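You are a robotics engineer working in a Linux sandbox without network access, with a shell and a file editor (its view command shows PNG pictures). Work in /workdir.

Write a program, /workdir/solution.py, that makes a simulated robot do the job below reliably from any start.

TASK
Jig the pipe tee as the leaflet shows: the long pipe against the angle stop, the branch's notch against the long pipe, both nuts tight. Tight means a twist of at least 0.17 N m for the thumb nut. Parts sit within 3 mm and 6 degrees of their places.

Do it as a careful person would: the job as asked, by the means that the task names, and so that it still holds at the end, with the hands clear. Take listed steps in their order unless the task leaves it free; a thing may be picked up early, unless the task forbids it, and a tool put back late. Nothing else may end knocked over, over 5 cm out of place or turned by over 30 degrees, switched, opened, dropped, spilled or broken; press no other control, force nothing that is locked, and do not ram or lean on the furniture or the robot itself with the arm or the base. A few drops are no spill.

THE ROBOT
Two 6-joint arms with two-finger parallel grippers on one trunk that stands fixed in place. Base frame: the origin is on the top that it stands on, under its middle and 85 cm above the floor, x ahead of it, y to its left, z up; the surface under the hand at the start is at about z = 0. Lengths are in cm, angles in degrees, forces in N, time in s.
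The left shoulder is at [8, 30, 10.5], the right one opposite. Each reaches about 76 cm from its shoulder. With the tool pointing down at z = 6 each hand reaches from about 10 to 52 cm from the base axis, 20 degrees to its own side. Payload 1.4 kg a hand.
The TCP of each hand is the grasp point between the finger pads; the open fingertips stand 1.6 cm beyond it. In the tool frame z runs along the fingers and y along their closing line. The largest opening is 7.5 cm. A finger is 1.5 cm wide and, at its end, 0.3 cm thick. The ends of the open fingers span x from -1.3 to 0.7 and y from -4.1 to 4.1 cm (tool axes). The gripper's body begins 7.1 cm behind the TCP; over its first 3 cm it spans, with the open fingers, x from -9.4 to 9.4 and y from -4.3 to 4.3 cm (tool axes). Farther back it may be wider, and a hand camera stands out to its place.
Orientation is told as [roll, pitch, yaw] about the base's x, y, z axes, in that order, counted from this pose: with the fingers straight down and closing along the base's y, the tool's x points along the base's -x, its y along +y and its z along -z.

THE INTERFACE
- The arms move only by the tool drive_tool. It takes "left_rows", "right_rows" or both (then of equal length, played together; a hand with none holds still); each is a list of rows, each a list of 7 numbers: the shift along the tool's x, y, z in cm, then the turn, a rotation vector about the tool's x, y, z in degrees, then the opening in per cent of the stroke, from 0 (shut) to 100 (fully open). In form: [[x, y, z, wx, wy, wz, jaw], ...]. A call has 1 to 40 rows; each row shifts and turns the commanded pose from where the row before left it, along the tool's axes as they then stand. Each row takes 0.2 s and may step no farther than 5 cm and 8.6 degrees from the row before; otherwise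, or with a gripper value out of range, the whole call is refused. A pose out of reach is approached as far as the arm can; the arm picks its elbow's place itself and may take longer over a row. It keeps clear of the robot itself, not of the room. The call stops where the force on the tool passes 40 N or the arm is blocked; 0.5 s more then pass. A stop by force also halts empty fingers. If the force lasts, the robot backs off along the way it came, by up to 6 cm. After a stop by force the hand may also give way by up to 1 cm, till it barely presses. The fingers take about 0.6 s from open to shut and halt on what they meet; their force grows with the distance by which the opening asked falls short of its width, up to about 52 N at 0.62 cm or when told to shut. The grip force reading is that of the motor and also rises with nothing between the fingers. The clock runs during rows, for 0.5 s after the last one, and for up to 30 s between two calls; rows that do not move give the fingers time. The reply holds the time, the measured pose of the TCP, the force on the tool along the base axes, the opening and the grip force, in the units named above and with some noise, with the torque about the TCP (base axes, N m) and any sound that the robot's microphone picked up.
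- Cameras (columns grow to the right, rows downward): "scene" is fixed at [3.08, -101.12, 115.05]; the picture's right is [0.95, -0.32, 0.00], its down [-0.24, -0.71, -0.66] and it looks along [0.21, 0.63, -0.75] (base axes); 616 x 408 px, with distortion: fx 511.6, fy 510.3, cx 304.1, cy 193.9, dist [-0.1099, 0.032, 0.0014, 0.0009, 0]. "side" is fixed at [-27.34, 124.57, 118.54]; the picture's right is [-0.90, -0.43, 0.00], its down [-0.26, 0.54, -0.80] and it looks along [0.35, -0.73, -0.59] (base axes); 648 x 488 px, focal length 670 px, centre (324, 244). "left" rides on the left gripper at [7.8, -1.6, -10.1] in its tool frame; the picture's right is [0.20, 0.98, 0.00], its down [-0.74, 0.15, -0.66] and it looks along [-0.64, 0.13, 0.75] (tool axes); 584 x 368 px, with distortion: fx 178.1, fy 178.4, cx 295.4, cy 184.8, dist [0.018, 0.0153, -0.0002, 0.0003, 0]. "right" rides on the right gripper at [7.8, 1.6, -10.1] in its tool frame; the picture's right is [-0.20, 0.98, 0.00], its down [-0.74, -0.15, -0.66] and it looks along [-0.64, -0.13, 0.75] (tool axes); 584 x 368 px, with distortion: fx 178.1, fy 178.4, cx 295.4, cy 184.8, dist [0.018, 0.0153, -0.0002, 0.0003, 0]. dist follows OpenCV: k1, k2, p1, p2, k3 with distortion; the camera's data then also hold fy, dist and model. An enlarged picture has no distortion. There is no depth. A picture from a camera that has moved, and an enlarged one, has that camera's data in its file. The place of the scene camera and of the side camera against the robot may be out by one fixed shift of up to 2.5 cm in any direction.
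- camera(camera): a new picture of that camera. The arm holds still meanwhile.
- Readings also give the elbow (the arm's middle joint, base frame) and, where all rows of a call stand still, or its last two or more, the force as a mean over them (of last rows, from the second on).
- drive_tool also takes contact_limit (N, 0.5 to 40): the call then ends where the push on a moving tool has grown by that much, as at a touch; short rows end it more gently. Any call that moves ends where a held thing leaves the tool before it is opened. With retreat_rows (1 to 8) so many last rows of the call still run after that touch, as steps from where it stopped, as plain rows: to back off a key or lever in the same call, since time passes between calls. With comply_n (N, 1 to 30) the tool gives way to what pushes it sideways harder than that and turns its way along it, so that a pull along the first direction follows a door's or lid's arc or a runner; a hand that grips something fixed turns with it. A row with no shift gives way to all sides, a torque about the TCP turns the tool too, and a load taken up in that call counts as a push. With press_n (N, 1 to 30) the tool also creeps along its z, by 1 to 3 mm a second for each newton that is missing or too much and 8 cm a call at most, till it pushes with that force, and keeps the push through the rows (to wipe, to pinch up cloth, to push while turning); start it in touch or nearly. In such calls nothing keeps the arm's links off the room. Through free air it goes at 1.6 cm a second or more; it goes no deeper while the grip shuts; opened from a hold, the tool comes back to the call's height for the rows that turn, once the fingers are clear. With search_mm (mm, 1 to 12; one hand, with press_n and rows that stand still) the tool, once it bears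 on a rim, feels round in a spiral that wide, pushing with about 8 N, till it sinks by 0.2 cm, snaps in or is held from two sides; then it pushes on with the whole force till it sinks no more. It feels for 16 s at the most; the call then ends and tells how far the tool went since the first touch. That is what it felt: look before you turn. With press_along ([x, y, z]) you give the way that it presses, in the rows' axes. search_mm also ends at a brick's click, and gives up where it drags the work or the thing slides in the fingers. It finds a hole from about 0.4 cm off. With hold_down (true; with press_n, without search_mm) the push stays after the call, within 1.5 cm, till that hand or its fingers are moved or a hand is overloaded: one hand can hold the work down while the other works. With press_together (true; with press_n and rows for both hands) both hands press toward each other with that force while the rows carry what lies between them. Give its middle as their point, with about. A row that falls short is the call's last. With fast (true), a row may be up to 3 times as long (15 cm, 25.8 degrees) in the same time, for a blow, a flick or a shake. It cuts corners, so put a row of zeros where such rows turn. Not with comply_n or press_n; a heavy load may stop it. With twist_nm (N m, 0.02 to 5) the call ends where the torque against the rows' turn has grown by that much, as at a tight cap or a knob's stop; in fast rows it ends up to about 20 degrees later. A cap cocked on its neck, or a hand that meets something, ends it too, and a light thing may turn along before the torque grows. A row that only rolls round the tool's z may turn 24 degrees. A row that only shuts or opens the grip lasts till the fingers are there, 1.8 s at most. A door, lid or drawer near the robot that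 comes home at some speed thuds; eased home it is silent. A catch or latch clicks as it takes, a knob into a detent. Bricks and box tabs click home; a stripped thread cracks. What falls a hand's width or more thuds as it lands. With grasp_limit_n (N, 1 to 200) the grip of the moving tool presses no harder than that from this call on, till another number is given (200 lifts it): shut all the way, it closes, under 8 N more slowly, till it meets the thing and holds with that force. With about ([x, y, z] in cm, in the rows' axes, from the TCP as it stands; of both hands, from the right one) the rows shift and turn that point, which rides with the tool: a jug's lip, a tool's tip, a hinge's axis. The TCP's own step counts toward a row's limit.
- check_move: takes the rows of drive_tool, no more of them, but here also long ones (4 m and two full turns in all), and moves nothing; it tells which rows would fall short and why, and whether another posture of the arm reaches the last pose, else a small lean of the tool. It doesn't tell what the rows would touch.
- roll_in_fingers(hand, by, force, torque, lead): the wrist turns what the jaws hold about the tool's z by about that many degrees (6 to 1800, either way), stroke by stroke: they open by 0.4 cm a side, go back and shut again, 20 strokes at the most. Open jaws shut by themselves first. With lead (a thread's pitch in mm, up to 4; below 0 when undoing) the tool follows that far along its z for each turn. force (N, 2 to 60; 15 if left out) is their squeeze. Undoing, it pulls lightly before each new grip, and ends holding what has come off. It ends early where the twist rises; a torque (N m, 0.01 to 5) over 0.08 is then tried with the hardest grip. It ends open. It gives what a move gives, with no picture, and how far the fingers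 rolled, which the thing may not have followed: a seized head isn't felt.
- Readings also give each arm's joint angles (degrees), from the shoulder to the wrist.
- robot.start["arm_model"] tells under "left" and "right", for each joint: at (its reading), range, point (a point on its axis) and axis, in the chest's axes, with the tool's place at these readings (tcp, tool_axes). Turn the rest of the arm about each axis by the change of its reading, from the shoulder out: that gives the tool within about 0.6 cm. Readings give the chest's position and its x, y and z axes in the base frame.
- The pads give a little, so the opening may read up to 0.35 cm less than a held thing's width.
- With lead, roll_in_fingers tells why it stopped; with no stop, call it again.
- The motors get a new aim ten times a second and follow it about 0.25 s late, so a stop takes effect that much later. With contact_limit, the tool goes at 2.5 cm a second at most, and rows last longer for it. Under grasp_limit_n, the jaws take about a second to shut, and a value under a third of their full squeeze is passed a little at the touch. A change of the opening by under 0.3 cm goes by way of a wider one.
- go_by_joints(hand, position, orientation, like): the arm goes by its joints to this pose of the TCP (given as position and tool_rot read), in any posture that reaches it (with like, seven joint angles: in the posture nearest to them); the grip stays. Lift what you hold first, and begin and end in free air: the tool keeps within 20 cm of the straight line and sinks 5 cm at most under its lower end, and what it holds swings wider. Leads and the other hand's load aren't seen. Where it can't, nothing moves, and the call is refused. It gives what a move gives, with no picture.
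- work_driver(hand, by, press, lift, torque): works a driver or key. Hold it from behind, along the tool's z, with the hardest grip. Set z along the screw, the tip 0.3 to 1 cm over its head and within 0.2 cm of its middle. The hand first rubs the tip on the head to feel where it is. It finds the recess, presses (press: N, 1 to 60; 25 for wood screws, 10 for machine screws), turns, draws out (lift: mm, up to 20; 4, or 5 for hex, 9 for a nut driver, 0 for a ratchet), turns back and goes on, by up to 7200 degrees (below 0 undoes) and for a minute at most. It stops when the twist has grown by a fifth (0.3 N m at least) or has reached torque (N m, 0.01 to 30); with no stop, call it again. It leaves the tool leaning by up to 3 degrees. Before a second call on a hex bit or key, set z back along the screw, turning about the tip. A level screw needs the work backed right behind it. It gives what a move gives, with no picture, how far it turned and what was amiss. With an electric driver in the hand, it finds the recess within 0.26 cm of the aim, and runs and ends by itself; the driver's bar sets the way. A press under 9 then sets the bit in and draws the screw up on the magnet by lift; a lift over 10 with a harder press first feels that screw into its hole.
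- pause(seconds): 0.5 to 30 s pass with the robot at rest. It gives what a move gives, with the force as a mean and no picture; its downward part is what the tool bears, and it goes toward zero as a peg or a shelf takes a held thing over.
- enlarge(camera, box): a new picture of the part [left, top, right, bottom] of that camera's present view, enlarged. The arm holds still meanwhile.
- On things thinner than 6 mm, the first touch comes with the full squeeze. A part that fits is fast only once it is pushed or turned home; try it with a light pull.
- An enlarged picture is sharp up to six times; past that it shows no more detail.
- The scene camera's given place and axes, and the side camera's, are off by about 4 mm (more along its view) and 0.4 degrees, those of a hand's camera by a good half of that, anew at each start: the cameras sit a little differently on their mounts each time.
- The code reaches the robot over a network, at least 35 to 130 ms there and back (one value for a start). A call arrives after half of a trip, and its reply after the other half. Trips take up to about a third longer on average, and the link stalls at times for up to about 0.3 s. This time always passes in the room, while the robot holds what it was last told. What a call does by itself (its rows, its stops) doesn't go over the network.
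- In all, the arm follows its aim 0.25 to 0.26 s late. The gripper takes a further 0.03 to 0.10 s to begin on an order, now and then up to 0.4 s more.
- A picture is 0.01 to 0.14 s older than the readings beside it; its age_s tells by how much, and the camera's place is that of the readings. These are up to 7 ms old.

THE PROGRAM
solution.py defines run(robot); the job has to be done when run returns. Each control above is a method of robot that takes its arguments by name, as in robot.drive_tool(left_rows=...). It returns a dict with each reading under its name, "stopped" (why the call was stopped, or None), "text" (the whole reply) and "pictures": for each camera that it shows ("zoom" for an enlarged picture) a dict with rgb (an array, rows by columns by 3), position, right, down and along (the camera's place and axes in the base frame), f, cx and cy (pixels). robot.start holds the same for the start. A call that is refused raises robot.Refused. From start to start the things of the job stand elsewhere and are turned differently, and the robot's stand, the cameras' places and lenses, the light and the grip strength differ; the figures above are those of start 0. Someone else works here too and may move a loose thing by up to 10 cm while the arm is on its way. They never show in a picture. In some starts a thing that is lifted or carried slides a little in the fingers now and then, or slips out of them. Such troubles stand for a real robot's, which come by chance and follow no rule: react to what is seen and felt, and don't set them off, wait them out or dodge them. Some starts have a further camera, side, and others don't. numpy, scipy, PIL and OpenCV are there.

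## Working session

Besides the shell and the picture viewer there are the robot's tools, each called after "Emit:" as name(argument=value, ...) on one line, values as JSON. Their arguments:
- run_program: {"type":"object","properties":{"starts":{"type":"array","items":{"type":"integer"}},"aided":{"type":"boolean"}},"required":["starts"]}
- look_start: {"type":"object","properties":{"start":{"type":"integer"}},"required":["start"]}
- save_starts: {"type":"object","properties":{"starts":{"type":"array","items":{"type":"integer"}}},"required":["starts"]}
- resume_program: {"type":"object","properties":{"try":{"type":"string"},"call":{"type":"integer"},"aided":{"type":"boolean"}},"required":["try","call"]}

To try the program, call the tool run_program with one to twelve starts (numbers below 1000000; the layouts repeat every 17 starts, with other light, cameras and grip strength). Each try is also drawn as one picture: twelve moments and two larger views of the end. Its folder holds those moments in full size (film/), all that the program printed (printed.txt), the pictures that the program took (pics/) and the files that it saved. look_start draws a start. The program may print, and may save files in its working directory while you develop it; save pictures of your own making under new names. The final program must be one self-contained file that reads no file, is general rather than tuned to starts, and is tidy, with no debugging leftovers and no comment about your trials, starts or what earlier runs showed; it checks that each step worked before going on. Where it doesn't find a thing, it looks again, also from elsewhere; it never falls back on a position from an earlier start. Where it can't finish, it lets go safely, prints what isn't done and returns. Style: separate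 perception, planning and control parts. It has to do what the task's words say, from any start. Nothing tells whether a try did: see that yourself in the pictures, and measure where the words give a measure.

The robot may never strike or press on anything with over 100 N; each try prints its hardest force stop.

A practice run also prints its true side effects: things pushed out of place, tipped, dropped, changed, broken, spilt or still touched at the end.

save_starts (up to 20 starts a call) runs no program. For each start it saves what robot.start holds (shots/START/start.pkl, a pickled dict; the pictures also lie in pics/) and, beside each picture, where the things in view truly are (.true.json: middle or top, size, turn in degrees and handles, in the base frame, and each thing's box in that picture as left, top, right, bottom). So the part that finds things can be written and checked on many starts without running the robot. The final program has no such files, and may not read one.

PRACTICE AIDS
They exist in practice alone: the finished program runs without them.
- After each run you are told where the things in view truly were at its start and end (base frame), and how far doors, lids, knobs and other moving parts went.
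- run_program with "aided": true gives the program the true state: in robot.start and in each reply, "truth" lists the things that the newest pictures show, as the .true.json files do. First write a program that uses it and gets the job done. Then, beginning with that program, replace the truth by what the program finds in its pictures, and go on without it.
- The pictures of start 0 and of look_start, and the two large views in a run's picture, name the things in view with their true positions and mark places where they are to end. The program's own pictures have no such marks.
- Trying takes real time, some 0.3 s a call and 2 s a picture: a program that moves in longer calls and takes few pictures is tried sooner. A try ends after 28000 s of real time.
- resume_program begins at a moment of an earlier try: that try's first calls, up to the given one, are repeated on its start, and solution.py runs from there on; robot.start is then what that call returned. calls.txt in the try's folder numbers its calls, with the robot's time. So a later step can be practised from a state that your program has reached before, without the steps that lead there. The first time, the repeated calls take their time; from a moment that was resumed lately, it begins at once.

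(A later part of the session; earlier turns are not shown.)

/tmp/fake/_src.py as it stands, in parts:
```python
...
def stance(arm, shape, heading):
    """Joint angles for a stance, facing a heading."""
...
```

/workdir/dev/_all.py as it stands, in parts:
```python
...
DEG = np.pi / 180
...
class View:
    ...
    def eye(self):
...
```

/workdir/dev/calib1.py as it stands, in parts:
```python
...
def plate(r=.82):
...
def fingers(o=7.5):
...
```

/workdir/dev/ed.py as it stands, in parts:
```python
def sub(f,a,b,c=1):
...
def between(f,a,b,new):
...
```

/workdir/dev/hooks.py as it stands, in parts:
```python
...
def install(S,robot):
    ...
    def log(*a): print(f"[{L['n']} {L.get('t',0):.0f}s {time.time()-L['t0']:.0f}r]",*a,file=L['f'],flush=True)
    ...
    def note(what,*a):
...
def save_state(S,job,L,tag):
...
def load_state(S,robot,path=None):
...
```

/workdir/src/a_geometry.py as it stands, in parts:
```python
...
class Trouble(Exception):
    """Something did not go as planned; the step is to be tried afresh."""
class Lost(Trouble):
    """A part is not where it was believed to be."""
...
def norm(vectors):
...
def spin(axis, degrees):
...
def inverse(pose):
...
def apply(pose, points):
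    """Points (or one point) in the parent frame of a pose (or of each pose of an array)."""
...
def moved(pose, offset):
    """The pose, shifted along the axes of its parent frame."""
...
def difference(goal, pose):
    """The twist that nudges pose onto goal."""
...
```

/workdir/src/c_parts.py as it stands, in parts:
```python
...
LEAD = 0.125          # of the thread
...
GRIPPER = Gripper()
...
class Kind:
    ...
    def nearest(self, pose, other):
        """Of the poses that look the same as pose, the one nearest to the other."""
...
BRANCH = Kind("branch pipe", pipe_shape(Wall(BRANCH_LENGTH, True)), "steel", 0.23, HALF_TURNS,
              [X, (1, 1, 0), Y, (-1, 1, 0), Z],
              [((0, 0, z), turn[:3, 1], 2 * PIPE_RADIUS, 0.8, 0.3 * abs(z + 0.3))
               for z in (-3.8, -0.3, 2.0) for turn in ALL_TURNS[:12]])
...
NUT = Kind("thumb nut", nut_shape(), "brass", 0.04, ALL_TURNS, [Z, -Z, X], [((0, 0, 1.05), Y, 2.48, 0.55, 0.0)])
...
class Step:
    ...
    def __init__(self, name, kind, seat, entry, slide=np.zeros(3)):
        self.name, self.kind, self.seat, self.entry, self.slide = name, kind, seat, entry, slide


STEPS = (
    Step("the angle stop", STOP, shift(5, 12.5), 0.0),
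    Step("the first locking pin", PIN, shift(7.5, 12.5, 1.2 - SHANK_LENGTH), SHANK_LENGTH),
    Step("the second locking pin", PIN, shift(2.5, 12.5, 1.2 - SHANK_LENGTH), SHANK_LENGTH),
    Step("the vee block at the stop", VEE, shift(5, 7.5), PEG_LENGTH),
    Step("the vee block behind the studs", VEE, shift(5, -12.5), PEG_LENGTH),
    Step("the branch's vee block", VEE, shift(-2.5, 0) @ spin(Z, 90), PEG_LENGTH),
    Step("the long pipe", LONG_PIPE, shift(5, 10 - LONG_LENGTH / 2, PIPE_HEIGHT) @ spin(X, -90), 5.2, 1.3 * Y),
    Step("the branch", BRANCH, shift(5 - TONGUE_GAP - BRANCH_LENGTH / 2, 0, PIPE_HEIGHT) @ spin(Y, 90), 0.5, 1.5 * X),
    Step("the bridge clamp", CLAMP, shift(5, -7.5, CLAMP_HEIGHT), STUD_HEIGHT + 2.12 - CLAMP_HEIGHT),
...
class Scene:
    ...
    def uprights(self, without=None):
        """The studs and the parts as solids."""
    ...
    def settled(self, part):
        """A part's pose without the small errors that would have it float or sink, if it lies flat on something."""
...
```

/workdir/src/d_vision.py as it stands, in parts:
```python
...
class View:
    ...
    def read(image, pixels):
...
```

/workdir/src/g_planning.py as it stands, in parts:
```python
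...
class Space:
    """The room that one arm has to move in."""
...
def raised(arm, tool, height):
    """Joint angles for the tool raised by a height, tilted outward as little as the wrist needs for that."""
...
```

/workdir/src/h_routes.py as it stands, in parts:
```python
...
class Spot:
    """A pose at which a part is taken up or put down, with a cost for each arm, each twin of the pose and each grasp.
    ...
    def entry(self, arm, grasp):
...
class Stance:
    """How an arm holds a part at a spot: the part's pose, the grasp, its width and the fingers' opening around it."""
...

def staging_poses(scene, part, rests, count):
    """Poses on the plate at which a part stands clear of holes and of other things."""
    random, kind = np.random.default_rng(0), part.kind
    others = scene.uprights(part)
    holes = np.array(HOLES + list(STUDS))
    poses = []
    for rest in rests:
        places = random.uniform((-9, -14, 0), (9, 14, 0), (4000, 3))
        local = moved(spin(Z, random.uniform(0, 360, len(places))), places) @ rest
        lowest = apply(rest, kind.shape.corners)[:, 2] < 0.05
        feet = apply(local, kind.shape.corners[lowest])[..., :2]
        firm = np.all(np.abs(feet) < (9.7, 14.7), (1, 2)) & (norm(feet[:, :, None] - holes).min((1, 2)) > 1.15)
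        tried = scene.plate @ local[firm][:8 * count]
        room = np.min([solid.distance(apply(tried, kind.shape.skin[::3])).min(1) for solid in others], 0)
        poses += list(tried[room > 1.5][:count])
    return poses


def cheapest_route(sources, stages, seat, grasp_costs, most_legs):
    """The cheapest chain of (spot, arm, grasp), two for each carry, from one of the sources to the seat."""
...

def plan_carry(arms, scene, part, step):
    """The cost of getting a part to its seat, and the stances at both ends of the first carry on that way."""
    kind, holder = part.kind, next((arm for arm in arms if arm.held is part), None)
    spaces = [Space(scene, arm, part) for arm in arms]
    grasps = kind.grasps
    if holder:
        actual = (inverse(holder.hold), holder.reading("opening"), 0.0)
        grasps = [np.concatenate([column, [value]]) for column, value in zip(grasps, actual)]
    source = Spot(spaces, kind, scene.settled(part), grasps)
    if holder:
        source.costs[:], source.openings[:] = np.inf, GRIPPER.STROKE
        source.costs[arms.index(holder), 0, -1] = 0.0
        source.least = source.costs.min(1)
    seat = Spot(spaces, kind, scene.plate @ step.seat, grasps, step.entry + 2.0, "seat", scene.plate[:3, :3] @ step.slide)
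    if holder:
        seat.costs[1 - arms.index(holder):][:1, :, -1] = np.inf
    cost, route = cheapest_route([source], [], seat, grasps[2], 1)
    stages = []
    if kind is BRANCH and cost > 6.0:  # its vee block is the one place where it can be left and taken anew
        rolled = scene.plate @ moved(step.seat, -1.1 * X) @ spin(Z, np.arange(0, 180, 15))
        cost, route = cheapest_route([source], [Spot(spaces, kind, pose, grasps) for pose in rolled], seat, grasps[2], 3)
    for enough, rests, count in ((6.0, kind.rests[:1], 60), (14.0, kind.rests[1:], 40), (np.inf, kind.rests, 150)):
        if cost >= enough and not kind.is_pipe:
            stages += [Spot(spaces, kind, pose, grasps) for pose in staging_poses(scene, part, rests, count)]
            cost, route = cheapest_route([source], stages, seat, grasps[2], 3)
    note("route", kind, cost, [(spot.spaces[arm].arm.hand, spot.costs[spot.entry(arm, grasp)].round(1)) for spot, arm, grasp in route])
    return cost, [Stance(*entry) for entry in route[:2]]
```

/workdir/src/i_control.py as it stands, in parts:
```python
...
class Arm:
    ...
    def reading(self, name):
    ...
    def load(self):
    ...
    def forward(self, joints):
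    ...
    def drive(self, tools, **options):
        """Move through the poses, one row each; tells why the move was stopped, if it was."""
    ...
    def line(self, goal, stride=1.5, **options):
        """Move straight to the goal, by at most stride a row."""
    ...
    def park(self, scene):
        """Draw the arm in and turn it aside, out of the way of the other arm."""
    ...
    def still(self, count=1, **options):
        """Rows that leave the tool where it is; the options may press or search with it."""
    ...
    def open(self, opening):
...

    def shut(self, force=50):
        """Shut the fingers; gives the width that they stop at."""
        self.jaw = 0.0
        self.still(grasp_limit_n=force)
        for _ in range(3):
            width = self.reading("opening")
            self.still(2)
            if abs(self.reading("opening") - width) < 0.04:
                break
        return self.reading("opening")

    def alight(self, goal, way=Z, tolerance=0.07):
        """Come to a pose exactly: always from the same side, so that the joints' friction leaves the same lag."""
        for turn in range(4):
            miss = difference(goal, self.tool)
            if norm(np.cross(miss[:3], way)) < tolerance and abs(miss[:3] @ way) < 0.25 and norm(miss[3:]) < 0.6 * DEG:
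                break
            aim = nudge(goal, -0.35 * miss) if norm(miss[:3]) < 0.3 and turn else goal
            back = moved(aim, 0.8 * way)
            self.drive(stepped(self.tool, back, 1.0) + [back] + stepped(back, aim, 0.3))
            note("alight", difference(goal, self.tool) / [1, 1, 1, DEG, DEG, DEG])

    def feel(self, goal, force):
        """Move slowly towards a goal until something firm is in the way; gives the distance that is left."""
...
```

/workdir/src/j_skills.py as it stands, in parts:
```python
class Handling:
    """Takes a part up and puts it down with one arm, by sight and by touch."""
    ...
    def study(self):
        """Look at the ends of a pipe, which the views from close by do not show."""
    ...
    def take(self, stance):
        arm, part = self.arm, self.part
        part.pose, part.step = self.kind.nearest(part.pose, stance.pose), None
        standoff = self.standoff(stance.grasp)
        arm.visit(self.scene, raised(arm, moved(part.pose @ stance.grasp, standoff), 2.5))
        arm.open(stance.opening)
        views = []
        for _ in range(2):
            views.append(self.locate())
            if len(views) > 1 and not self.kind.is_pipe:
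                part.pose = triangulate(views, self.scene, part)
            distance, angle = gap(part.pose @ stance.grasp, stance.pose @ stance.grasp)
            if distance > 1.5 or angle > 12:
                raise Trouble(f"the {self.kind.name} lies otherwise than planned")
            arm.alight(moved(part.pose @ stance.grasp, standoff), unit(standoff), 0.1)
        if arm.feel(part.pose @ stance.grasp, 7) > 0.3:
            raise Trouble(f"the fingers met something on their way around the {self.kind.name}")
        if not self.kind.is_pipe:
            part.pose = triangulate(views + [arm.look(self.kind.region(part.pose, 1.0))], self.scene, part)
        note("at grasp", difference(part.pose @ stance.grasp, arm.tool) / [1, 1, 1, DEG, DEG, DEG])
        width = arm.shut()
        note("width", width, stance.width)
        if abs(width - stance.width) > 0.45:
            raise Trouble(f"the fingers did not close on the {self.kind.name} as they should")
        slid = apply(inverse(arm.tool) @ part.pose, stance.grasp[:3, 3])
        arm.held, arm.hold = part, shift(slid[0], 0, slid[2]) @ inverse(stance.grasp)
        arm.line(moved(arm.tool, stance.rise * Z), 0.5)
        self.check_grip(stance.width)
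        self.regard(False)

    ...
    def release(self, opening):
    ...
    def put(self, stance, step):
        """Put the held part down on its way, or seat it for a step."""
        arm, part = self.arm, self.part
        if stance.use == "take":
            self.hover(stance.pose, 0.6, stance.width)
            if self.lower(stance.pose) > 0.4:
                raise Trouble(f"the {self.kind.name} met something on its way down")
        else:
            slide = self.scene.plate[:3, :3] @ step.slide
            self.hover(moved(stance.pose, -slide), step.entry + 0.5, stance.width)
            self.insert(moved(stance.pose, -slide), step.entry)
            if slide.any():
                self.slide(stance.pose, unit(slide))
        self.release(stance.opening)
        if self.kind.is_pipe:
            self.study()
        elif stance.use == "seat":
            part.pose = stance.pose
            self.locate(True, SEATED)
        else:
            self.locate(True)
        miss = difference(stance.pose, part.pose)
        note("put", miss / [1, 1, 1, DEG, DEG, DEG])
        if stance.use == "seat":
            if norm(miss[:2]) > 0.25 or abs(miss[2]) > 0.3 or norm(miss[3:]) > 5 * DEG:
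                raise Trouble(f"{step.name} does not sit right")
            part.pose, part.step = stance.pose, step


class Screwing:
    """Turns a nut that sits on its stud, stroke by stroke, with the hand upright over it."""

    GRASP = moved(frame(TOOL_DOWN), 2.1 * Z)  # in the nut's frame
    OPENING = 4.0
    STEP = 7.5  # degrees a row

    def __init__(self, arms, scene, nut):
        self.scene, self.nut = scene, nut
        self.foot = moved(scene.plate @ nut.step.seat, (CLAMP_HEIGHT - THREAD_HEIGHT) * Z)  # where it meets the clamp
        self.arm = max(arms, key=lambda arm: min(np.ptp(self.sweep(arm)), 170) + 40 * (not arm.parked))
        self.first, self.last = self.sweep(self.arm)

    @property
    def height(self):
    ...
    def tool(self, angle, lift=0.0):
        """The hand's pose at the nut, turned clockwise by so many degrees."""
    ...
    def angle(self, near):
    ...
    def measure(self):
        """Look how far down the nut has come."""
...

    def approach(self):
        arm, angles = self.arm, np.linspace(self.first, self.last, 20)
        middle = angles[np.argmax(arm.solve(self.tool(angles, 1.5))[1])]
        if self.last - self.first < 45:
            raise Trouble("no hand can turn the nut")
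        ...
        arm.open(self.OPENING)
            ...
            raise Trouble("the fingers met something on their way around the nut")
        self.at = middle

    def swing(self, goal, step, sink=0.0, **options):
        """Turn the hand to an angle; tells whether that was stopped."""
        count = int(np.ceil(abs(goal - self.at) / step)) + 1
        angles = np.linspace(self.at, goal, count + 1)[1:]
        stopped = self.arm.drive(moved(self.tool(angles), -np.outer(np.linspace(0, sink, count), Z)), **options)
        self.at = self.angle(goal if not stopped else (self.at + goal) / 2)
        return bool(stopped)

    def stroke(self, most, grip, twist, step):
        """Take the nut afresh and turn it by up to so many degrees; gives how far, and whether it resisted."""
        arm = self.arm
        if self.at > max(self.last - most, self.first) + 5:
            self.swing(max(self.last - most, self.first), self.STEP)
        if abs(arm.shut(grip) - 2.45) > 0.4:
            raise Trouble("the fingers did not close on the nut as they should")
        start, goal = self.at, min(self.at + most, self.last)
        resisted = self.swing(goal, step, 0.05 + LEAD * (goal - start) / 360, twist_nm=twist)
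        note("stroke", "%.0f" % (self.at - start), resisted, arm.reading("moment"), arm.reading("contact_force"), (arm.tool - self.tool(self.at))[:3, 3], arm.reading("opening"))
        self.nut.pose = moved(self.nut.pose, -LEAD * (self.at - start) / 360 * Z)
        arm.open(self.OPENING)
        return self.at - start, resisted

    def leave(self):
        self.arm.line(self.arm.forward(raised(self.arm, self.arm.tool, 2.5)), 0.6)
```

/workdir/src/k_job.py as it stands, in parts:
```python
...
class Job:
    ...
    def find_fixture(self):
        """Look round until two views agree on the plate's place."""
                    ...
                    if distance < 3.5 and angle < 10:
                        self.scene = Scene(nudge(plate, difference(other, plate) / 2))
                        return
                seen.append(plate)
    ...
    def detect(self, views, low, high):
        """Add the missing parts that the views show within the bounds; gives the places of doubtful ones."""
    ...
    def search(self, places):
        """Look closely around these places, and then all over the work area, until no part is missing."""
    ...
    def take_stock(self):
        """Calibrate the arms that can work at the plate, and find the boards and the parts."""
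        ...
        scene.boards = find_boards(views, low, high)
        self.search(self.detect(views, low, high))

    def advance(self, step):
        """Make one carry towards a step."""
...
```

```bash
cd /workdir; r=$(ls runs | tail -1); W=170 dev/lg $r "alight\|plate \| sup \|feel\|hover" | head -90
```

```text
[0 0s] step the second thumb nut
[0 0s] route thumb nut 3.0258939278316417 [('right', (2.5)), ('right', (0.6))]
 err [-5.92 4.23 -0.1 ] true [-5.3 23.6 -0.1] yaw -137.0 tilt 0
[3 1135s] trouble a thumb nut is not where it was
[4 1137s] path -0.11523611570572778 [21.68 18.52 12.32] [11.22 -14.66 20.95]
[15 1165s] guess thumb nut 0.7152243960433833 0.62 [27.55 14.49 2.8 ]
[15 1165s] parts [('angl', array([38. , 3.1, 5.4])), ('vee ', array([38.4, -21.4, 3.7])), ('vee ', array([38.2, -1.5, 3.8])), ('vee ', array([30.7, -9.3, 3.6])), ('lock',
[15 1165s] step the second thumb nut
[15 1165s] route thumb nut 1.8015969183043736 [('right', (1.7)), ('right', (0.1))]
 err [0.08 -0.15 0.11] true [-5.3 23.6 -0.1] yaw -137.0 tilt 0
 err [-0.15 -0.03 0.17] true [-5.3 23.6 -0.1] yaw -137.0 tilt 0
 err [-0.07 0.04 0.07] true [-5.3 23.6 -0.1] yaw -137.0 tilt 0
 err [0.05 0.22 -0.19] true [-5.3 23.6 -0.1] yaw -137.0 tilt 0
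[28 1193s] at grasp [0.07 -0.05 -0.21 -0.05 0.08 0.04]
[30 1195s] width 2.3 2.48
 err [-0.18 -0.17 0.15] true [-5.3 23.7 2.8] yaw -137.0 tilt 0
 err [-0.15 0.11 0.12] true [7.4 -7.6 10.3] yaw 135.0 tilt 1
 err [-0.14 0.09 0.08] true [7.7 -7.6 8.9] yaw 134.0 tilt 0
[41 1211s] gauge [0.02 -0.02 -0.02]
[41 1211s] lowered 0.5776178141801367
[46 1218s] lowered 0.040997166693864884
 err [-0.03 -0. -0.02] true [7.5 -7.5 7.8] yaw 134.0 tilt 0
[50 1221s] put [0.03 0. 0.02 0.15 0.02 -0. ]
[50 1221s] STATE nut2 on resume at 49
[50 1221s] right 219.0 456.0
 err [-0. -0.01 0.09] true [7.5 -7.5 7.8] yaw 134.0 tilt 0
[53 1228s] nut height 0.6820501474013341 0.7682517119289702
[59 1244s] stroke 236 False [-0.03 0.13 0.04] [1.8 -1.2 5.1] [-0.05 0.07 -0.06] 2.42
[64 1262s] stroke 235 False [-0.05 -0.03 0.02] [0.8 -1.2 3.9] [-0.03 -0.01 -0.11] 2.43
[69 1281s] stroke 235 False [-0.05 -0.02 0.01] [1.4 0. 2.4] [-0.01 0.09 -0.1 ] 2.43
[75 1301s] stroke 235 False [-0.08 0.15 0.02] [0.2 -0.8 3.1] [-0.05 0.09 -0.09] 2.38
[80 1320s] stroke 235 False [-0.08 0.08 0.07] [1.3 0.4 4.2] [-0.02 -0.02 -0.12] 2.38
[85 1338s] stroke 236 False [-0.01 -0.05 0.06] [-2.2 -0.7 -0.3] [-0.04 -0.02 -0.19] 2.38
[90 1357s] stroke 236 False [-0.02 -0.1 0.02] [-2.6 0.5 0. ] [-0.01 0.02 -0.12] 2.42
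[95 1370s] stroke 140 False [-0.04 -0.06 0.04] [0.6 0.1 3.3] [-0.03 -0.09 -0.05] 2.43
[97 1371s] near [(8.2, 0.0, 0), (10.1, -17.0, 0), (10.2, 146.0, 0)]
[97 1371s] STATE nut2 near resume at 96
[97 1371s] at 455.25990620136315
[102 1384s] 233 False [-0.13 0.18 0.07] [0.1 -0.4 -0.2] []
[104 1386s] 248 False [-0.12 0.25 0.01] [-0.1 -0.3 -0.2] []
[106 1389s] 264 False [0.01 -0.25 0.01] [-0.9 0.8 -0.3] []
[108 1392s] 279 False [-0.05 -0.06 0.1 ] [-2.6 -1.8 -0.5] []
[110 1395s] 293 False [0.09 0.26 0.03] [-2. -0.9 0.3] []
[112 1398s] 308 False [0.06 0.29 0.01] [-0.7 -1.9 0.6] []
[114 1401s] 323 False [0.17 0.15 -0.01] [-3.6 -2.4 -4. ] []
[116 1404s] 338 False [-0.15 -0.02 0.02] [-1.9 -1.2 -2.5] []
[118 1407s] 353 False [-0.02 0.03 0.06] [1.7 0.5 0. ] []
[120 1410s] 368 False [0.24 -0.08 0.01] [-3.3 -1.8 -3.2] []
[122 1412s] 383 False [0.3 -0.1 0.06] [1.2 -0.4 -0.1] []
[124 1415s] 398 False [-0.07 0.07 0.01] [2.1 0.4 -0.6] []
[126 1418s] 413 False [-0.07 0.02 0.01] [1.9 0.9 0.6] []
[128 1421s] 428 False [0.1 -0.31 0.03] [1.9 -0.7 -0.4] []
[130 1424s] 443 False [-0.07 0.12 -0.01] [3. 1.4 -0.7] []
[131 1424s] end [(8.2, 0.0, 0), (10.1, -17.0, 0), (10.1, -76.0, 0)]
[137 1437s] 233 False [-0.05 0.13 0.02] [-0.8 -0.5 2.3] []
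[139 1440s] 249 False [0.07 -0.22 0.01] [-3.6 -1.6 1.4] []
[141 1443s] 264 False [0.04 -0.14 0.03] [-2.8 0.4 2.9] []
[143 1446s] 279 False [-0.14 -0.28 0.06] [-3.5 3.3 1.1] []
[145 1449s] 294 False [-0.02 -0.03 0.04] [-2.2 0.8 1.6] []
[147 1452s] 309 False [-0.04 -0.04 0.05] [-2.3 0. -0.2] []
[149 1455s] 323 False [-0.08 -0.04 0.05] [-0.6 0.9 2.2] []
[151 1458s] 339 False [-0.06 0.01 0.03] [0.8 0.8 1.8] []
[153 1460s] 354 False [-0.19 -0.04 0.01] [1.7 0.7 2.6] []
[155 1463s] 369 False [0.18 -0.19 0.08] [-0.4 -1.6 1.1] []
[157 1466s] 384 False [0.01 -0.18 0. ] [1.9 -0.6 2.2] []
[159 1469s] 399 False [-0.19 0.19 0.01] [3.9 -0.1 3.5] []
[161 1472s] 414 False [0.06 -0.14 0.04] [3.9 -1.7 2.8] []
[163 1475s] 429 False [0.02 -0.28 0.04] [2.5 -0.6 3. ] []
[165 1478s] 444 False [-0.01 0.02 0.04] [2.9 -2.3 1.6] []
[166 1478s] end [(8.2, 0.0, 1), (10.1, -17.0, 0), (10.0, 57.0, 0)]
```

```bash
cd /workdir; cat > dev/t.py <<'E'
from ed import *
between('i_control.py','    def shut(self','    def alight','''    def shut(self, width, force=50):
        """Shut the fingers on something of a width; tells whether they stop at about that."""
        self.jaw = 0.0
        self.still(grasp_limit_n=force)
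        for _ in range(3):
            before = self.reading("opening")
            if before < width - 0.02:
                break
            self.still(2)
            if abs(self.reading("opening") - before) < 0.04:
                break
        note("width", self.reading("opening"), width)
        return -0.5 < self.reading("opening") - width < 0.35

''')
between('j_skills.py','        width = arm.shut()','            raise Trouble(f"the fingers did not close','''        if not arm.shut(stance.width):
''')
sub('j_skills.py','''        arm.line(moved(arm.tool, stance.rise * Z), 0.5)
''','''        arm.line(moved(arm.tool, 0.2 * Z), 0.1)
        arm.line(moved(arm.tool, stance.rise * Z), 0.5)
''') if 0 else None
between('j_skills.py','        if stance.use == "seat":\n            if norm(miss','class Screwing','''        if stance.use == "seat":
            if not step.fits(self.scene.plate, part.pose):
                raise Trouble(f"{step.name} does not sit right")
            part.pose, part.step = stance.pose, step


''')
sub('j_skills.py','''        miss = difference(stance.pose, part.pose)
        note("put", miss / [1, 1, 1, DEG, DEG, DEG])
''','''        note("put", difference(stance.pose, self.kind.nearest(part.pose, stance.pose)) / [1, 1, 1, DEG, DEG, DEG])
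''')
sub('c_parts.py','''self.entry, self.slide = name, kind, seat, entry, slide
''','''self.entry, self.slide = name, kind, seat, entry, slide

    def fits(self, plate, pose):
        """Whether a pose is the seat, as nearly as the cameras can tell."""
        seat = plate @ self.seat
        twin = self.kind.nearest(pose, seat)
        miss = apply(twin, self.kind.middle) - apply(seat, self.kind.middle)
        turn = difference(inverse(seat) @ twin, np.eye(4))[3:] / DEG
        limit = (0.3, 0.4) if self.kind.is_pipe else (0.25, 0.3)
        roll_limit = 9 if len(self.kind.symmetries) <= 2 and self.kind.is_pipe else 5 if len(self.kind.symmetries) <= 2 else 99
        return norm(miss[:2]) < limit[0] and abs(miss[2]) < limit[1] and norm(turn[:2]) < 5 and abs(turn[2]) < roll_limit
''')
between('j_skills.py','    def swing(self','    def leave','''    def swing(self, goal, step, sink=0.0, **options):
        """Turn the hand to an angle, by so many degrees a row; tells whether that was stopped."""
        angles = np.linspace(self.at, goal, int(np.ceil(abs(goal - self.at) / step)) + 2)[1:]
        stopped = self.arm.drive(moved(self.tool(angles), -np.outer(np.linspace(0, sink, len(angles)), Z)), **options)
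        self.at = self.angle((self.at + goal) / 2)
        return bool(stopped)

    def stroke(self, most, grip, twist, step):
        """Take the nut afresh and turn it by up to so many degrees; gives how far, and whether it resisted."""
        arm, start = self.arm, max(self.last - most, self.first)
        if self.at > start + 5:
            self.swing(start, self.STEP)
        if not arm.shut(self.WIDTH, grip):
            raise Trouble("the fingers did not close on the nut as they should")
        start, goal = self.at, min(self.at + most, self.last)
        resisted = self.swing(goal, step, 0.05 + LEAD * (goal - start) / 360, twist_nm=twist)
        note("stroke", "%.0f" % (self.at - start), resisted, "h %.2f" % self.height, arm.reading("moment"), arm.reading("contact_force"), (arm.tool - self.tool(self.at))[:3, 3])
        self.nut.pose = moved(self.nut.pose, -LEAD * (self.at - start) / 360 * Z)
        arm.open(self.OPENING)
        return self.at - start, resisted

    def run_down(self):
        """Spin the nut down until it is about to meet the clamp, which one nut alone would tip."""
        for _ in range(3):
            for _ in range(60):
                if self.height < 0.005:
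                    break
                turned, resisted = self.stroke(self.height / LEAD * 360, 15, 0.15, self.STEP)
                if resisted and turned < 20:
                    break
            seen = self.measure()
            self.nut.pose = moved(self.foot, (seen > 0.25) * (seen - 0.08) * Z)
            if seen <= 0.25:
                return
        raise Trouble("a nut does not run down its stud")

    def tighten(self, most):
        """Turn the nut, by at most so many degrees a stroke, until it twice withstands the twist without giving."""
        firm = 0
        for _ in range(24):
            turned, resisted = self.stroke(most, 50, self.TWIST, 3.5 if not firm else 2.0)
            firm = firm + 1 if resisted and (not firm or turned < 25) else int(resisted)
            if firm >= 2:
                return
            most = 60 if resisted else most
        raise Trouble("a nut does not get tight")

''')
sub('j_skills.py','''    OPENING = 4.0
    STEP = 7.5  # degrees a row
''','''    WIDTH, OPENING = 2.48, 3.9
    STEP = 8.0   # degrees a row
    TWIST = 0.3  # N m: well over the 0.17 that counts as tight, since the joints' friction blurs the reading
''')
# planning with setbacks
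sub('h_routes.py','def staging_poses(scene, part, rests, count):','def staging_poses(scene, part, rests, count, random):')
sub('h_routes.py','''    random, kind = np.random.default_rng(0), part.kind
    others = scene.uprights(part)''','''    kind, others = part.kind, scene.uprights(part)''')
between('h_routes.py','def plan_carry(',None,'''def plan_carry(arms, scene, part, step, setbacks=0):
    """The cost of getting a part to its seat, and the stances at both ends of the first carry on that way.

    After setbacks the costs are shaken, so that the next plan differs, and a part that is still held is put down."""
    kind, holder = part.kind, next((arm for arm in arms if arm.held is part), None)
    spaces, random = [Space(scene, arm, part) for arm in arms], np.random.default_rng(setbacks)
    grasps = kind.grasps
    grasps = (*grasps[:2], grasps[2] + min(0.5 * setbacks, 2) * np.repeat(random.random(len(grasps[2])), 4)[:len(grasps[2])])
    if holder:
        actual = (inverse(holder.hold), holder.reading("opening"), 0.0)
        grasps = [np.concatenate([column, [value]]) for column, value in zip(grasps, actual)]
    source = Spot(spaces, kind, scene.settled(part), grasps)
    seat = Spot(spaces, kind, scene.plate @ step.seat, grasps, step.entry + 2.0, "seat", scene.plate[:3, :3] @ step.slide)
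    if holder:
        source.costs[:], source.openings[:] = np.inf, GRIPPER.STROKE
        source.costs[arms.index(holder), 0, -1] = 0.0
        source.least = source.costs.min(1)
        seat.costs[..., -1] += 0 if kind.is_pipe else 12.0
        seat.least = seat.costs.min(1)
    cost, route = cheapest_route([source], [], seat, grasps[2], 1)
    stages = []
    if kind is BRANCH and cost > 6.0:  # its vee block is the one place where it can be left and taken anew
        rolled = scene.plate @ moved(step.seat, -1.1 * X) @ spin(Z, np.arange(0, 180, 15))
        cost, route = cheapest_route([source], [Spot(spaces, kind, pose, grasps) for pose in rolled], seat, grasps[2], 3)
    for enough, rests, count in ((6.0, kind.rests[:1], 60), (14.0, kind.rests[1:], 40), (np.inf, kind.rests, 150)):
        if cost >= enough and not kind.is_pipe:
            stages += [Spot(spaces, kind, pose, grasps) for pose in staging_poses(scene, part, rests, count, random)]
            cost, route = cheapest_route([source], stages, seat, grasps[2], 3)
    note("route", kind, round(cost, 1), [(spot.spaces[arm].arm.hand[0], float(spot.costs[spot.entry(arm, grasp)].round(1))) for spot, arm, grasp in route])
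    return cost, [Stance(*entry) for entry in route[:2]]
''')
between('k_job.py','    def advance(self',None,'''    def seated(self, step):
        return next((part for part in self.scene.parts if part.step is step), None)

    def nearest_worker(self, part):
        return min(self.workers, key=lambda arm: norm(arm.calibration.base - part.middle))

    def advance(self, step, setbacks):
        """Make one carry towards a step; tells whether the step is done."""
        holder = next((arm for arm in self.arms if arm.held), None)
        parts = [holder.held] if holder else [part for part in self.scene.parts if part.kind is step.kind and not part.step]
        if not parts:
            self.search([])
            raise Trouble(f"no {step.kind.name} is to be found")
        if step.kind.is_pipe and not holder:
            Handling(self.nearest_worker(parts[0]), self.scene, parts[0]).study()
        cost, stances, part = np.inf, [], None
        for candidate in sorted(parts, key=lambda part: norm(part.middle - self.scene.plate[:3, 3])):
            plan = (*plan_carry(self.workers, self.scene, candidate, step, setbacks), candidate)
            cost, stances, part = plan if plan[0] < cost else (cost, stances, part)
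            if cost < 8.0 and not setbacks:
                break
        if not stances:
            if not holder:
                raise Lost(parts[setbacks % len(parts)])
            self.let_go(holder)
            raise Trouble(f"the hands cannot get the {step.kind.name} to its place")
        handling = Handling(stances[0].arm, self.scene, part)
        if not holder:
            handling.take(stances[0])
        handling.put(stances[1], step)
        return part.step is step

    def fit_nut(self, step, setbacks):
        """Put a nut on its stud and run it down; tells whether that is done."""
        if not self.seated(step) and not self.advance(step, setbacks):
            return False
        with Screwing(self.workers, self.scene, self.seated(step)) as screwing:
            screwing.run_down()
        return True

    def tighten(self, step, most):
        with Screwing(self.workers, self.scene, self.seated(step)) as screwing:
            screwing.tighten(most)
        return True

    def recheck_branch(self, step, setbacks):
        """Nothing holds the branch down, so see that it has stayed in place, and seat it anew if not."""
        part = self.seated(step)
        if not part:
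            return self.advance(step, setbacks)
        Handling(self.nearest_worker(part), self.scene, part).study()
        if not step.fits(self.scene.plate, part.pose):
            part.step = None
        return part.step is step

    def let_go(self, arm):
        """Lower what a hand holds until it bears on something, and open the fingers."""
        handling = Handling(arm, self.scene, arm.held)
        lowest = apply(arm.tool @ arm.hold, arm.held.kind.shape.corners)[:, 2].min()
        arm.feel(moved(arm.tool, -(lowest + 0.3) * Z), 7)
        handling.release(arm.reading("opening") + 1.5)

    def back_off(self):
        """Draw the working hand back from whatever it touches."""
        for arm in self.arms:
            if not arm.parked:
                if arm.held and arm.reading("opening") < 0.3:
                    arm.held = None
                if not arm.held and arm.jaw == 0:
                    arm.open(arm.reading("opening") + 1.2)
                arm.line(arm.forward(raised(arm, arm.tool, 3.5)), 0.6)

    def persist(self, name, attempt):
        """Make attempts, each given the number of setbacks so far, until one tells that the work is done."""
        setbacks = 0
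        for _ in range(18):
            note("step", name)
            try:
                if attempt(setbacks):
                    note("done", name)
                    return
            except Trouble as trouble:
                print(f"{name}: {trouble}; trying again")
                note("trouble", trouble)
                setbacks += 1
                if setbacks > 10:
                    break
                self.back_off()
                if isinstance(trouble, Lost):
                    self.scene.parts.remove(trouble.part)
                    self.search([trouble.part.middle])
        raise Trouble(f"{name} could not be done")

    def tasks(self):
        """The work in the leaflet's order: for each piece its name and an attempt at it."""
        first_nut, second_nut = STEPS[-2:]
        branch = next(step for step in STEPS if step.kind is BRANCH)
        tasks = [(f"setting {step.name}", functools.partial(self.fit_nut if step.kind is NUT else self.advance, step))
                 for step in STEPS]
        return tasks + [("tightening the second nut", lambda _: self.tighten(second_nut, 240)),
                        ("tightening the first nut", lambda _: self.tighten(first_nut, 90)),
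                        ("checking the branch", functools.partial(self.recheck_branch, branch))]

    def withdraw(self):
        """Leave the hands empty and clear of the work."""
        for arm in self.arms:
            if arm.held:
                self.let_go(arm)
            arm.park(self.scene)


def run(robot):
    job = Job(robot)
    to_do = [("finding the fixture", lambda _: job.find_fixture()), ("finding the parts", lambda _: job.take_stock())]
    to_do += job.tasks()
    try:
        while to_do:
            job.persist(*to_do[0])
            to_do.pop(0)
    except Trouble as trouble:
        print(f"Giving up: {trouble}. Not done: {', '.join(name for name, _ in to_do)}.")
    else:
        print("The tee is jigged and both nuts are tight.")
    try:
        job.withdraw()
    except Trouble as trouble:
        print(f"The arms stay where they are: {trouble}.")
''')
sub('k_job.py','''difference(other, plate) / 2))
                        return''','''difference(other, plate) / 2))
                        return True''')
sub('k_job.py','''        self.search(self.detect(views, low, high))
''','''        self.search(self.detect(views, low, high))
        return True
''')
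between('j_skills.py','    def approach(self):','        arm, angles','''    def __enter__(self):
        """Bring the open fingers around the nut."""
''')
sub('j_skills.py','''        self.at = middle
''','''        self.at = middle
        return self

    def __exit__(self, failure, *_):
        if not failure:
            self.arm.line(self.arm.forward(raised(self.arm, self.arm.tool, 2.5)), 0.6)
''')
between('j_skills.py','\n    def leave',None,'')
E
cd dev; python t.py; cat > ../solution.py <<'E'
import sys; sys.path[:0]=['/workdir/dev']
from hooks import *
import json,resource
def run(robot):
    S=load();L=install(S,robot);log=L['log'];cfg=json.load(open('/workdir/dev/cfg.json'))
    try:
        if robot.start['time_s']>0.5:
            job,L['start']=load_state(S,robot);L['job']=job
        else:
            job=L['job']=S.Job(robot);L['start']=dict(robot.start)
            job.persist('fixture',lambda _:job.find_fixture());job.persist('stock',lambda _:job.take_stock());save_state(S,job,L,'stock')
        save=lambda t:save_state(S,job,L,t)
        def tasks(a=0,b=99):
            for i,(name,f) in enumerate(job.tasks()):
                if a<=i<b and not(i<9 and job.seated(S.STEPS[i])): L['troubles']=0;job.persist(name,f);save(name)
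        exec(open(cfg['script']).read(),dict(S.__dict__,S=S,job=job,L=L,log=log,robot=robot,save=save,tasks=tasks,start=int(os.getcwd().split('start')[-1])))
    except Exception: log(traceback.format_exc()[-900:]);print(traceback.format_exc()[-150:])
    pickle.dump(dict(notes=L['notes'],calls=L['calls'],plate=job.scene.plate),open('out.pkl','wb'));print('real %.0f cpu %.0f MB %.0f'%(time.time()-L['t0'],time.process_time(),resource.getrusage(0).ru_maxrss/1e3))
E
sed -i "s/or 'sound' in r\['text'\]): log('   text:',r\['text'\]\[:300\].replace('\\\\n',' | '))/or 'sound' in r['text']): log('   text:',[l[:160] for l in r['text'].split('\\\\n') if 'out of reach' in l or 'sound' in l])/" hooks.py; grep -n "text:" hooks.py; grep -il "sound\|thud\|click" ../runs/0*/calls.txt ../runs/0*/log.txt | head -3
(for n in 0 1 2 3 4 5 6 7 8; do python plan.py $n; done > p1.txt 2>&1 & for n in 9 10 11 12 13 14 15 16; do python plan.py $n; done > p2.txt 2>&1; wait); cat p1.txt p2.txt
```

```text
23:        if control=='drive_tool' and not r.get('stopped') and ('out of reach' in r['text'] or 'sound' in r['text']): log('   text:',[l[:160] for l in r['text'].split('\n') if 'out of reach' in l or 'sound' in l])
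0 ang:L0.1[8,8] loc:L0.3[15,15] loc:L0.5[15,15] vee:L3.4[8,8] vee:L4.9[0,0]R1.8[8,8] vee:L1.4[15,15] lon:R0.2[0,15] bra:R1.1[0,0] bri:R1.2[15,15] thu:R2.7[15,15] thu:R3.1[30,30] 5s
1 ang:L0.0[0,0] loc:L0.0[0,0] loc:L0.0[0,0] vee:L3.1[0,0] vee:L2.8[15,15] vee:L0.3[8,8] lon:R1.0[8,17] bra:R1.3[7,7] bri:R8.4[0,0]R1.7[23,23] thu:L0.9[15,15] thu:L2.2[23,23] 5s
2 ang:L0.0[0,0] loc:L0.0[8,8] loc:L0.2[15,15] vee:L3.1[0,0] vee:L3.2[30,30] vee:L0.3[8,8] lon:R0.3[8,17] bra:R1.1[7,7] bri:R1.1[2,23] thu:L2.4[23,23] thu:L2.9[23,23] 5s
3 ang:L0.7[8,8] loc:L0.3[15,15] loc:L0.5[15,15] vee:L3.4[8,8] vee:R5.8[38,38] vee:L0.6[8,8] lon:R0.2[0,15] bra:R1.1[0,0] bri:R1.2[15,15] thu:R1.6[15,15] thu:L4.3[0,0]R0.9[8,8] 44s
4 ang:L1.6[15,15] loc:L0.3[15,15] loc:L0.5[15,15] vee:L3.7[8,8] vee:L4.9[0,0]R1.8[8,8] vee:L0.6[8,8] lon:R0.2[0,15] bra:R1.1[0,0] bri:R1.1[2,23] thu:L5.3[45,45] thu:L4.3[0,0]R0.9[8,8] 54s
5 ang:L3.0[0,0]L0.0[0,0] loc:L0.0[0,0] loc:L0.0[0,0] vee:L3.1[0,0] vee:L1.9[8,8] vee:L0.3[8,8] lon:L0.7[7,17] bra:L4.3[30,30] bri:L2.5[5,30] thu:L0.1[8,8] thu:L0.2[15,15] 6s
6 ang:L0.0[8,8] loc:L0.0[8,8] loc:L0.3[8,8] vee:L3.1[8,8] vee:L3.4[30,30] vee:L14.4[0,0]R11.4[45,45]L4.5[52,38] lon:R0.2[0,15] bra:R1.1[0,0] bri:R1.1[2,23] thu:L3.6[38,38] thu:L4.4[30,30] 21s
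7 ang:L3.0[0,0]L0.0[0,0] loc:L0.0[0,0] loc:L0.0[0,0] vee:L3.1[0,0] vee:L2.2[15,15] vee:L0.3[8,8] lon:R1.6[15,21] bra:R2.5[15,15] bri:R1.9[15,23] thu:L0.9[15,15] thu:L1.0[15,15] 5s
8 ang:L0.1[8,8] loc:L0.3[15,15] loc:L0.5[15,15] vee:L3.4[8,8] vee:L5.8[0,0]R1.8[8,8] vee:L13.9[0,0]R10.9[45,45]L3.8[52,38] lon:R0.2[0,15] bra:R1.1[0,0] bri:R1.1[2,23] thu:R4.5[30,30] thu:R2.6[15,15] 20s
9 ang:L4.4[15,15]L0.0[0,0] loc:L0.0[8,8] loc:L0.2[15,15] vee:L3.1[0,0] vee:L4.2[30,30] vee:L0.3[8,8] lon:R0.3[8,17] bra:R1.1[7,7] bri:R1.4[10,15] thu:L2.4[23,23] thu:L2.9[23,23] 6s
10 ang:L3.0[8,8]L0.0[0,0] loc:L0.1[8,8] loc:L0.0[0,0] vee:L3.2[8,8] vee:L3.2[15,15] vee:L3.6[15,15] lon:L0.2[0,15] bra:L1.1[0,0] bri:L3.8[32,8] thu:L0.0[8,8] thu:L0.5[8,8] 4s
11 ang:L1.6[8,8] loc:L0.3[15,15] loc:L0.5[15,15] vee:L3.4[8,8] vee:L4.9[0,0]R1.8[8,8] vee:L0.6[8,8] lon:R0.2[0,15] bra:R1.1[0,0] bri:R5.8[23,23] thu:R3.5[30,30] thu:R3.8[30,30] 5s
12 ang:L0.1[8,8] loc:L0.3[15,15] loc:L0.5[15,15] vee:L3.4[8,8] vee:L4.9[0,0]R1.8[8,8] vee:L0.6[8,8] lon:R0.2[0,15] bra:R1.1[0,0] bri:R15.4[15,15]R9.6[38,52]R2.8[60,30] thu:R2.3[15,15] thu:R3.6[38,38] 14s
13 ang:L0.0[0,0] loc:L0.0[8,8] loc:L0.2[15,15] vee:L3.1[0,0] vee:L3.6[23,23] vee:L1.0[0,0] lon:R0.3[8,17] bra:R1.1[7,7] bri:R1.7[15,15] thu:L2.4[23,23] thu:L2.9[23,23] 7s
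14 ang:L0.7[0,0] loc:L0.0[0,0] loc:L0.1[8,8] vee:L3.1[0,0] vee:L2.9[15,15] vee:L0.3[8,8] lon:R1.0[8,17] bra:R1.3[8,8] bri:R8.4[0,0]R1.7[23,23] thu:L0.9[15,15] thu:L2.2[23,23] 9s
15 ang:L6.1[15,15]L0.2[8,8] loc:L0.3[15,15] loc:L0.5[15,15] vee:L3.4[8,8] vee:L4.9[0,0]R1.8[8,8] vee:L0.6[8,8] lon:R0.2[0,15] bra:R1.1[0,0] bri:R1.4[8,15] thu:R3.4[30,30] thu:L4.3[0,0]R0.9[8,8] 57s
16 ang:L4.0[15,15]L0.0[8,8] loc:L0.4[15,15] loc:L0.9[15,15] vee:L5.3[23,23] vee:L3.0[15,15] vee:NONE lon:L0.2[0,15] bra:L1.1[0,0] bri:NONE thu:L0.1[8,8] thu:L0.2[8,8] 22s
```

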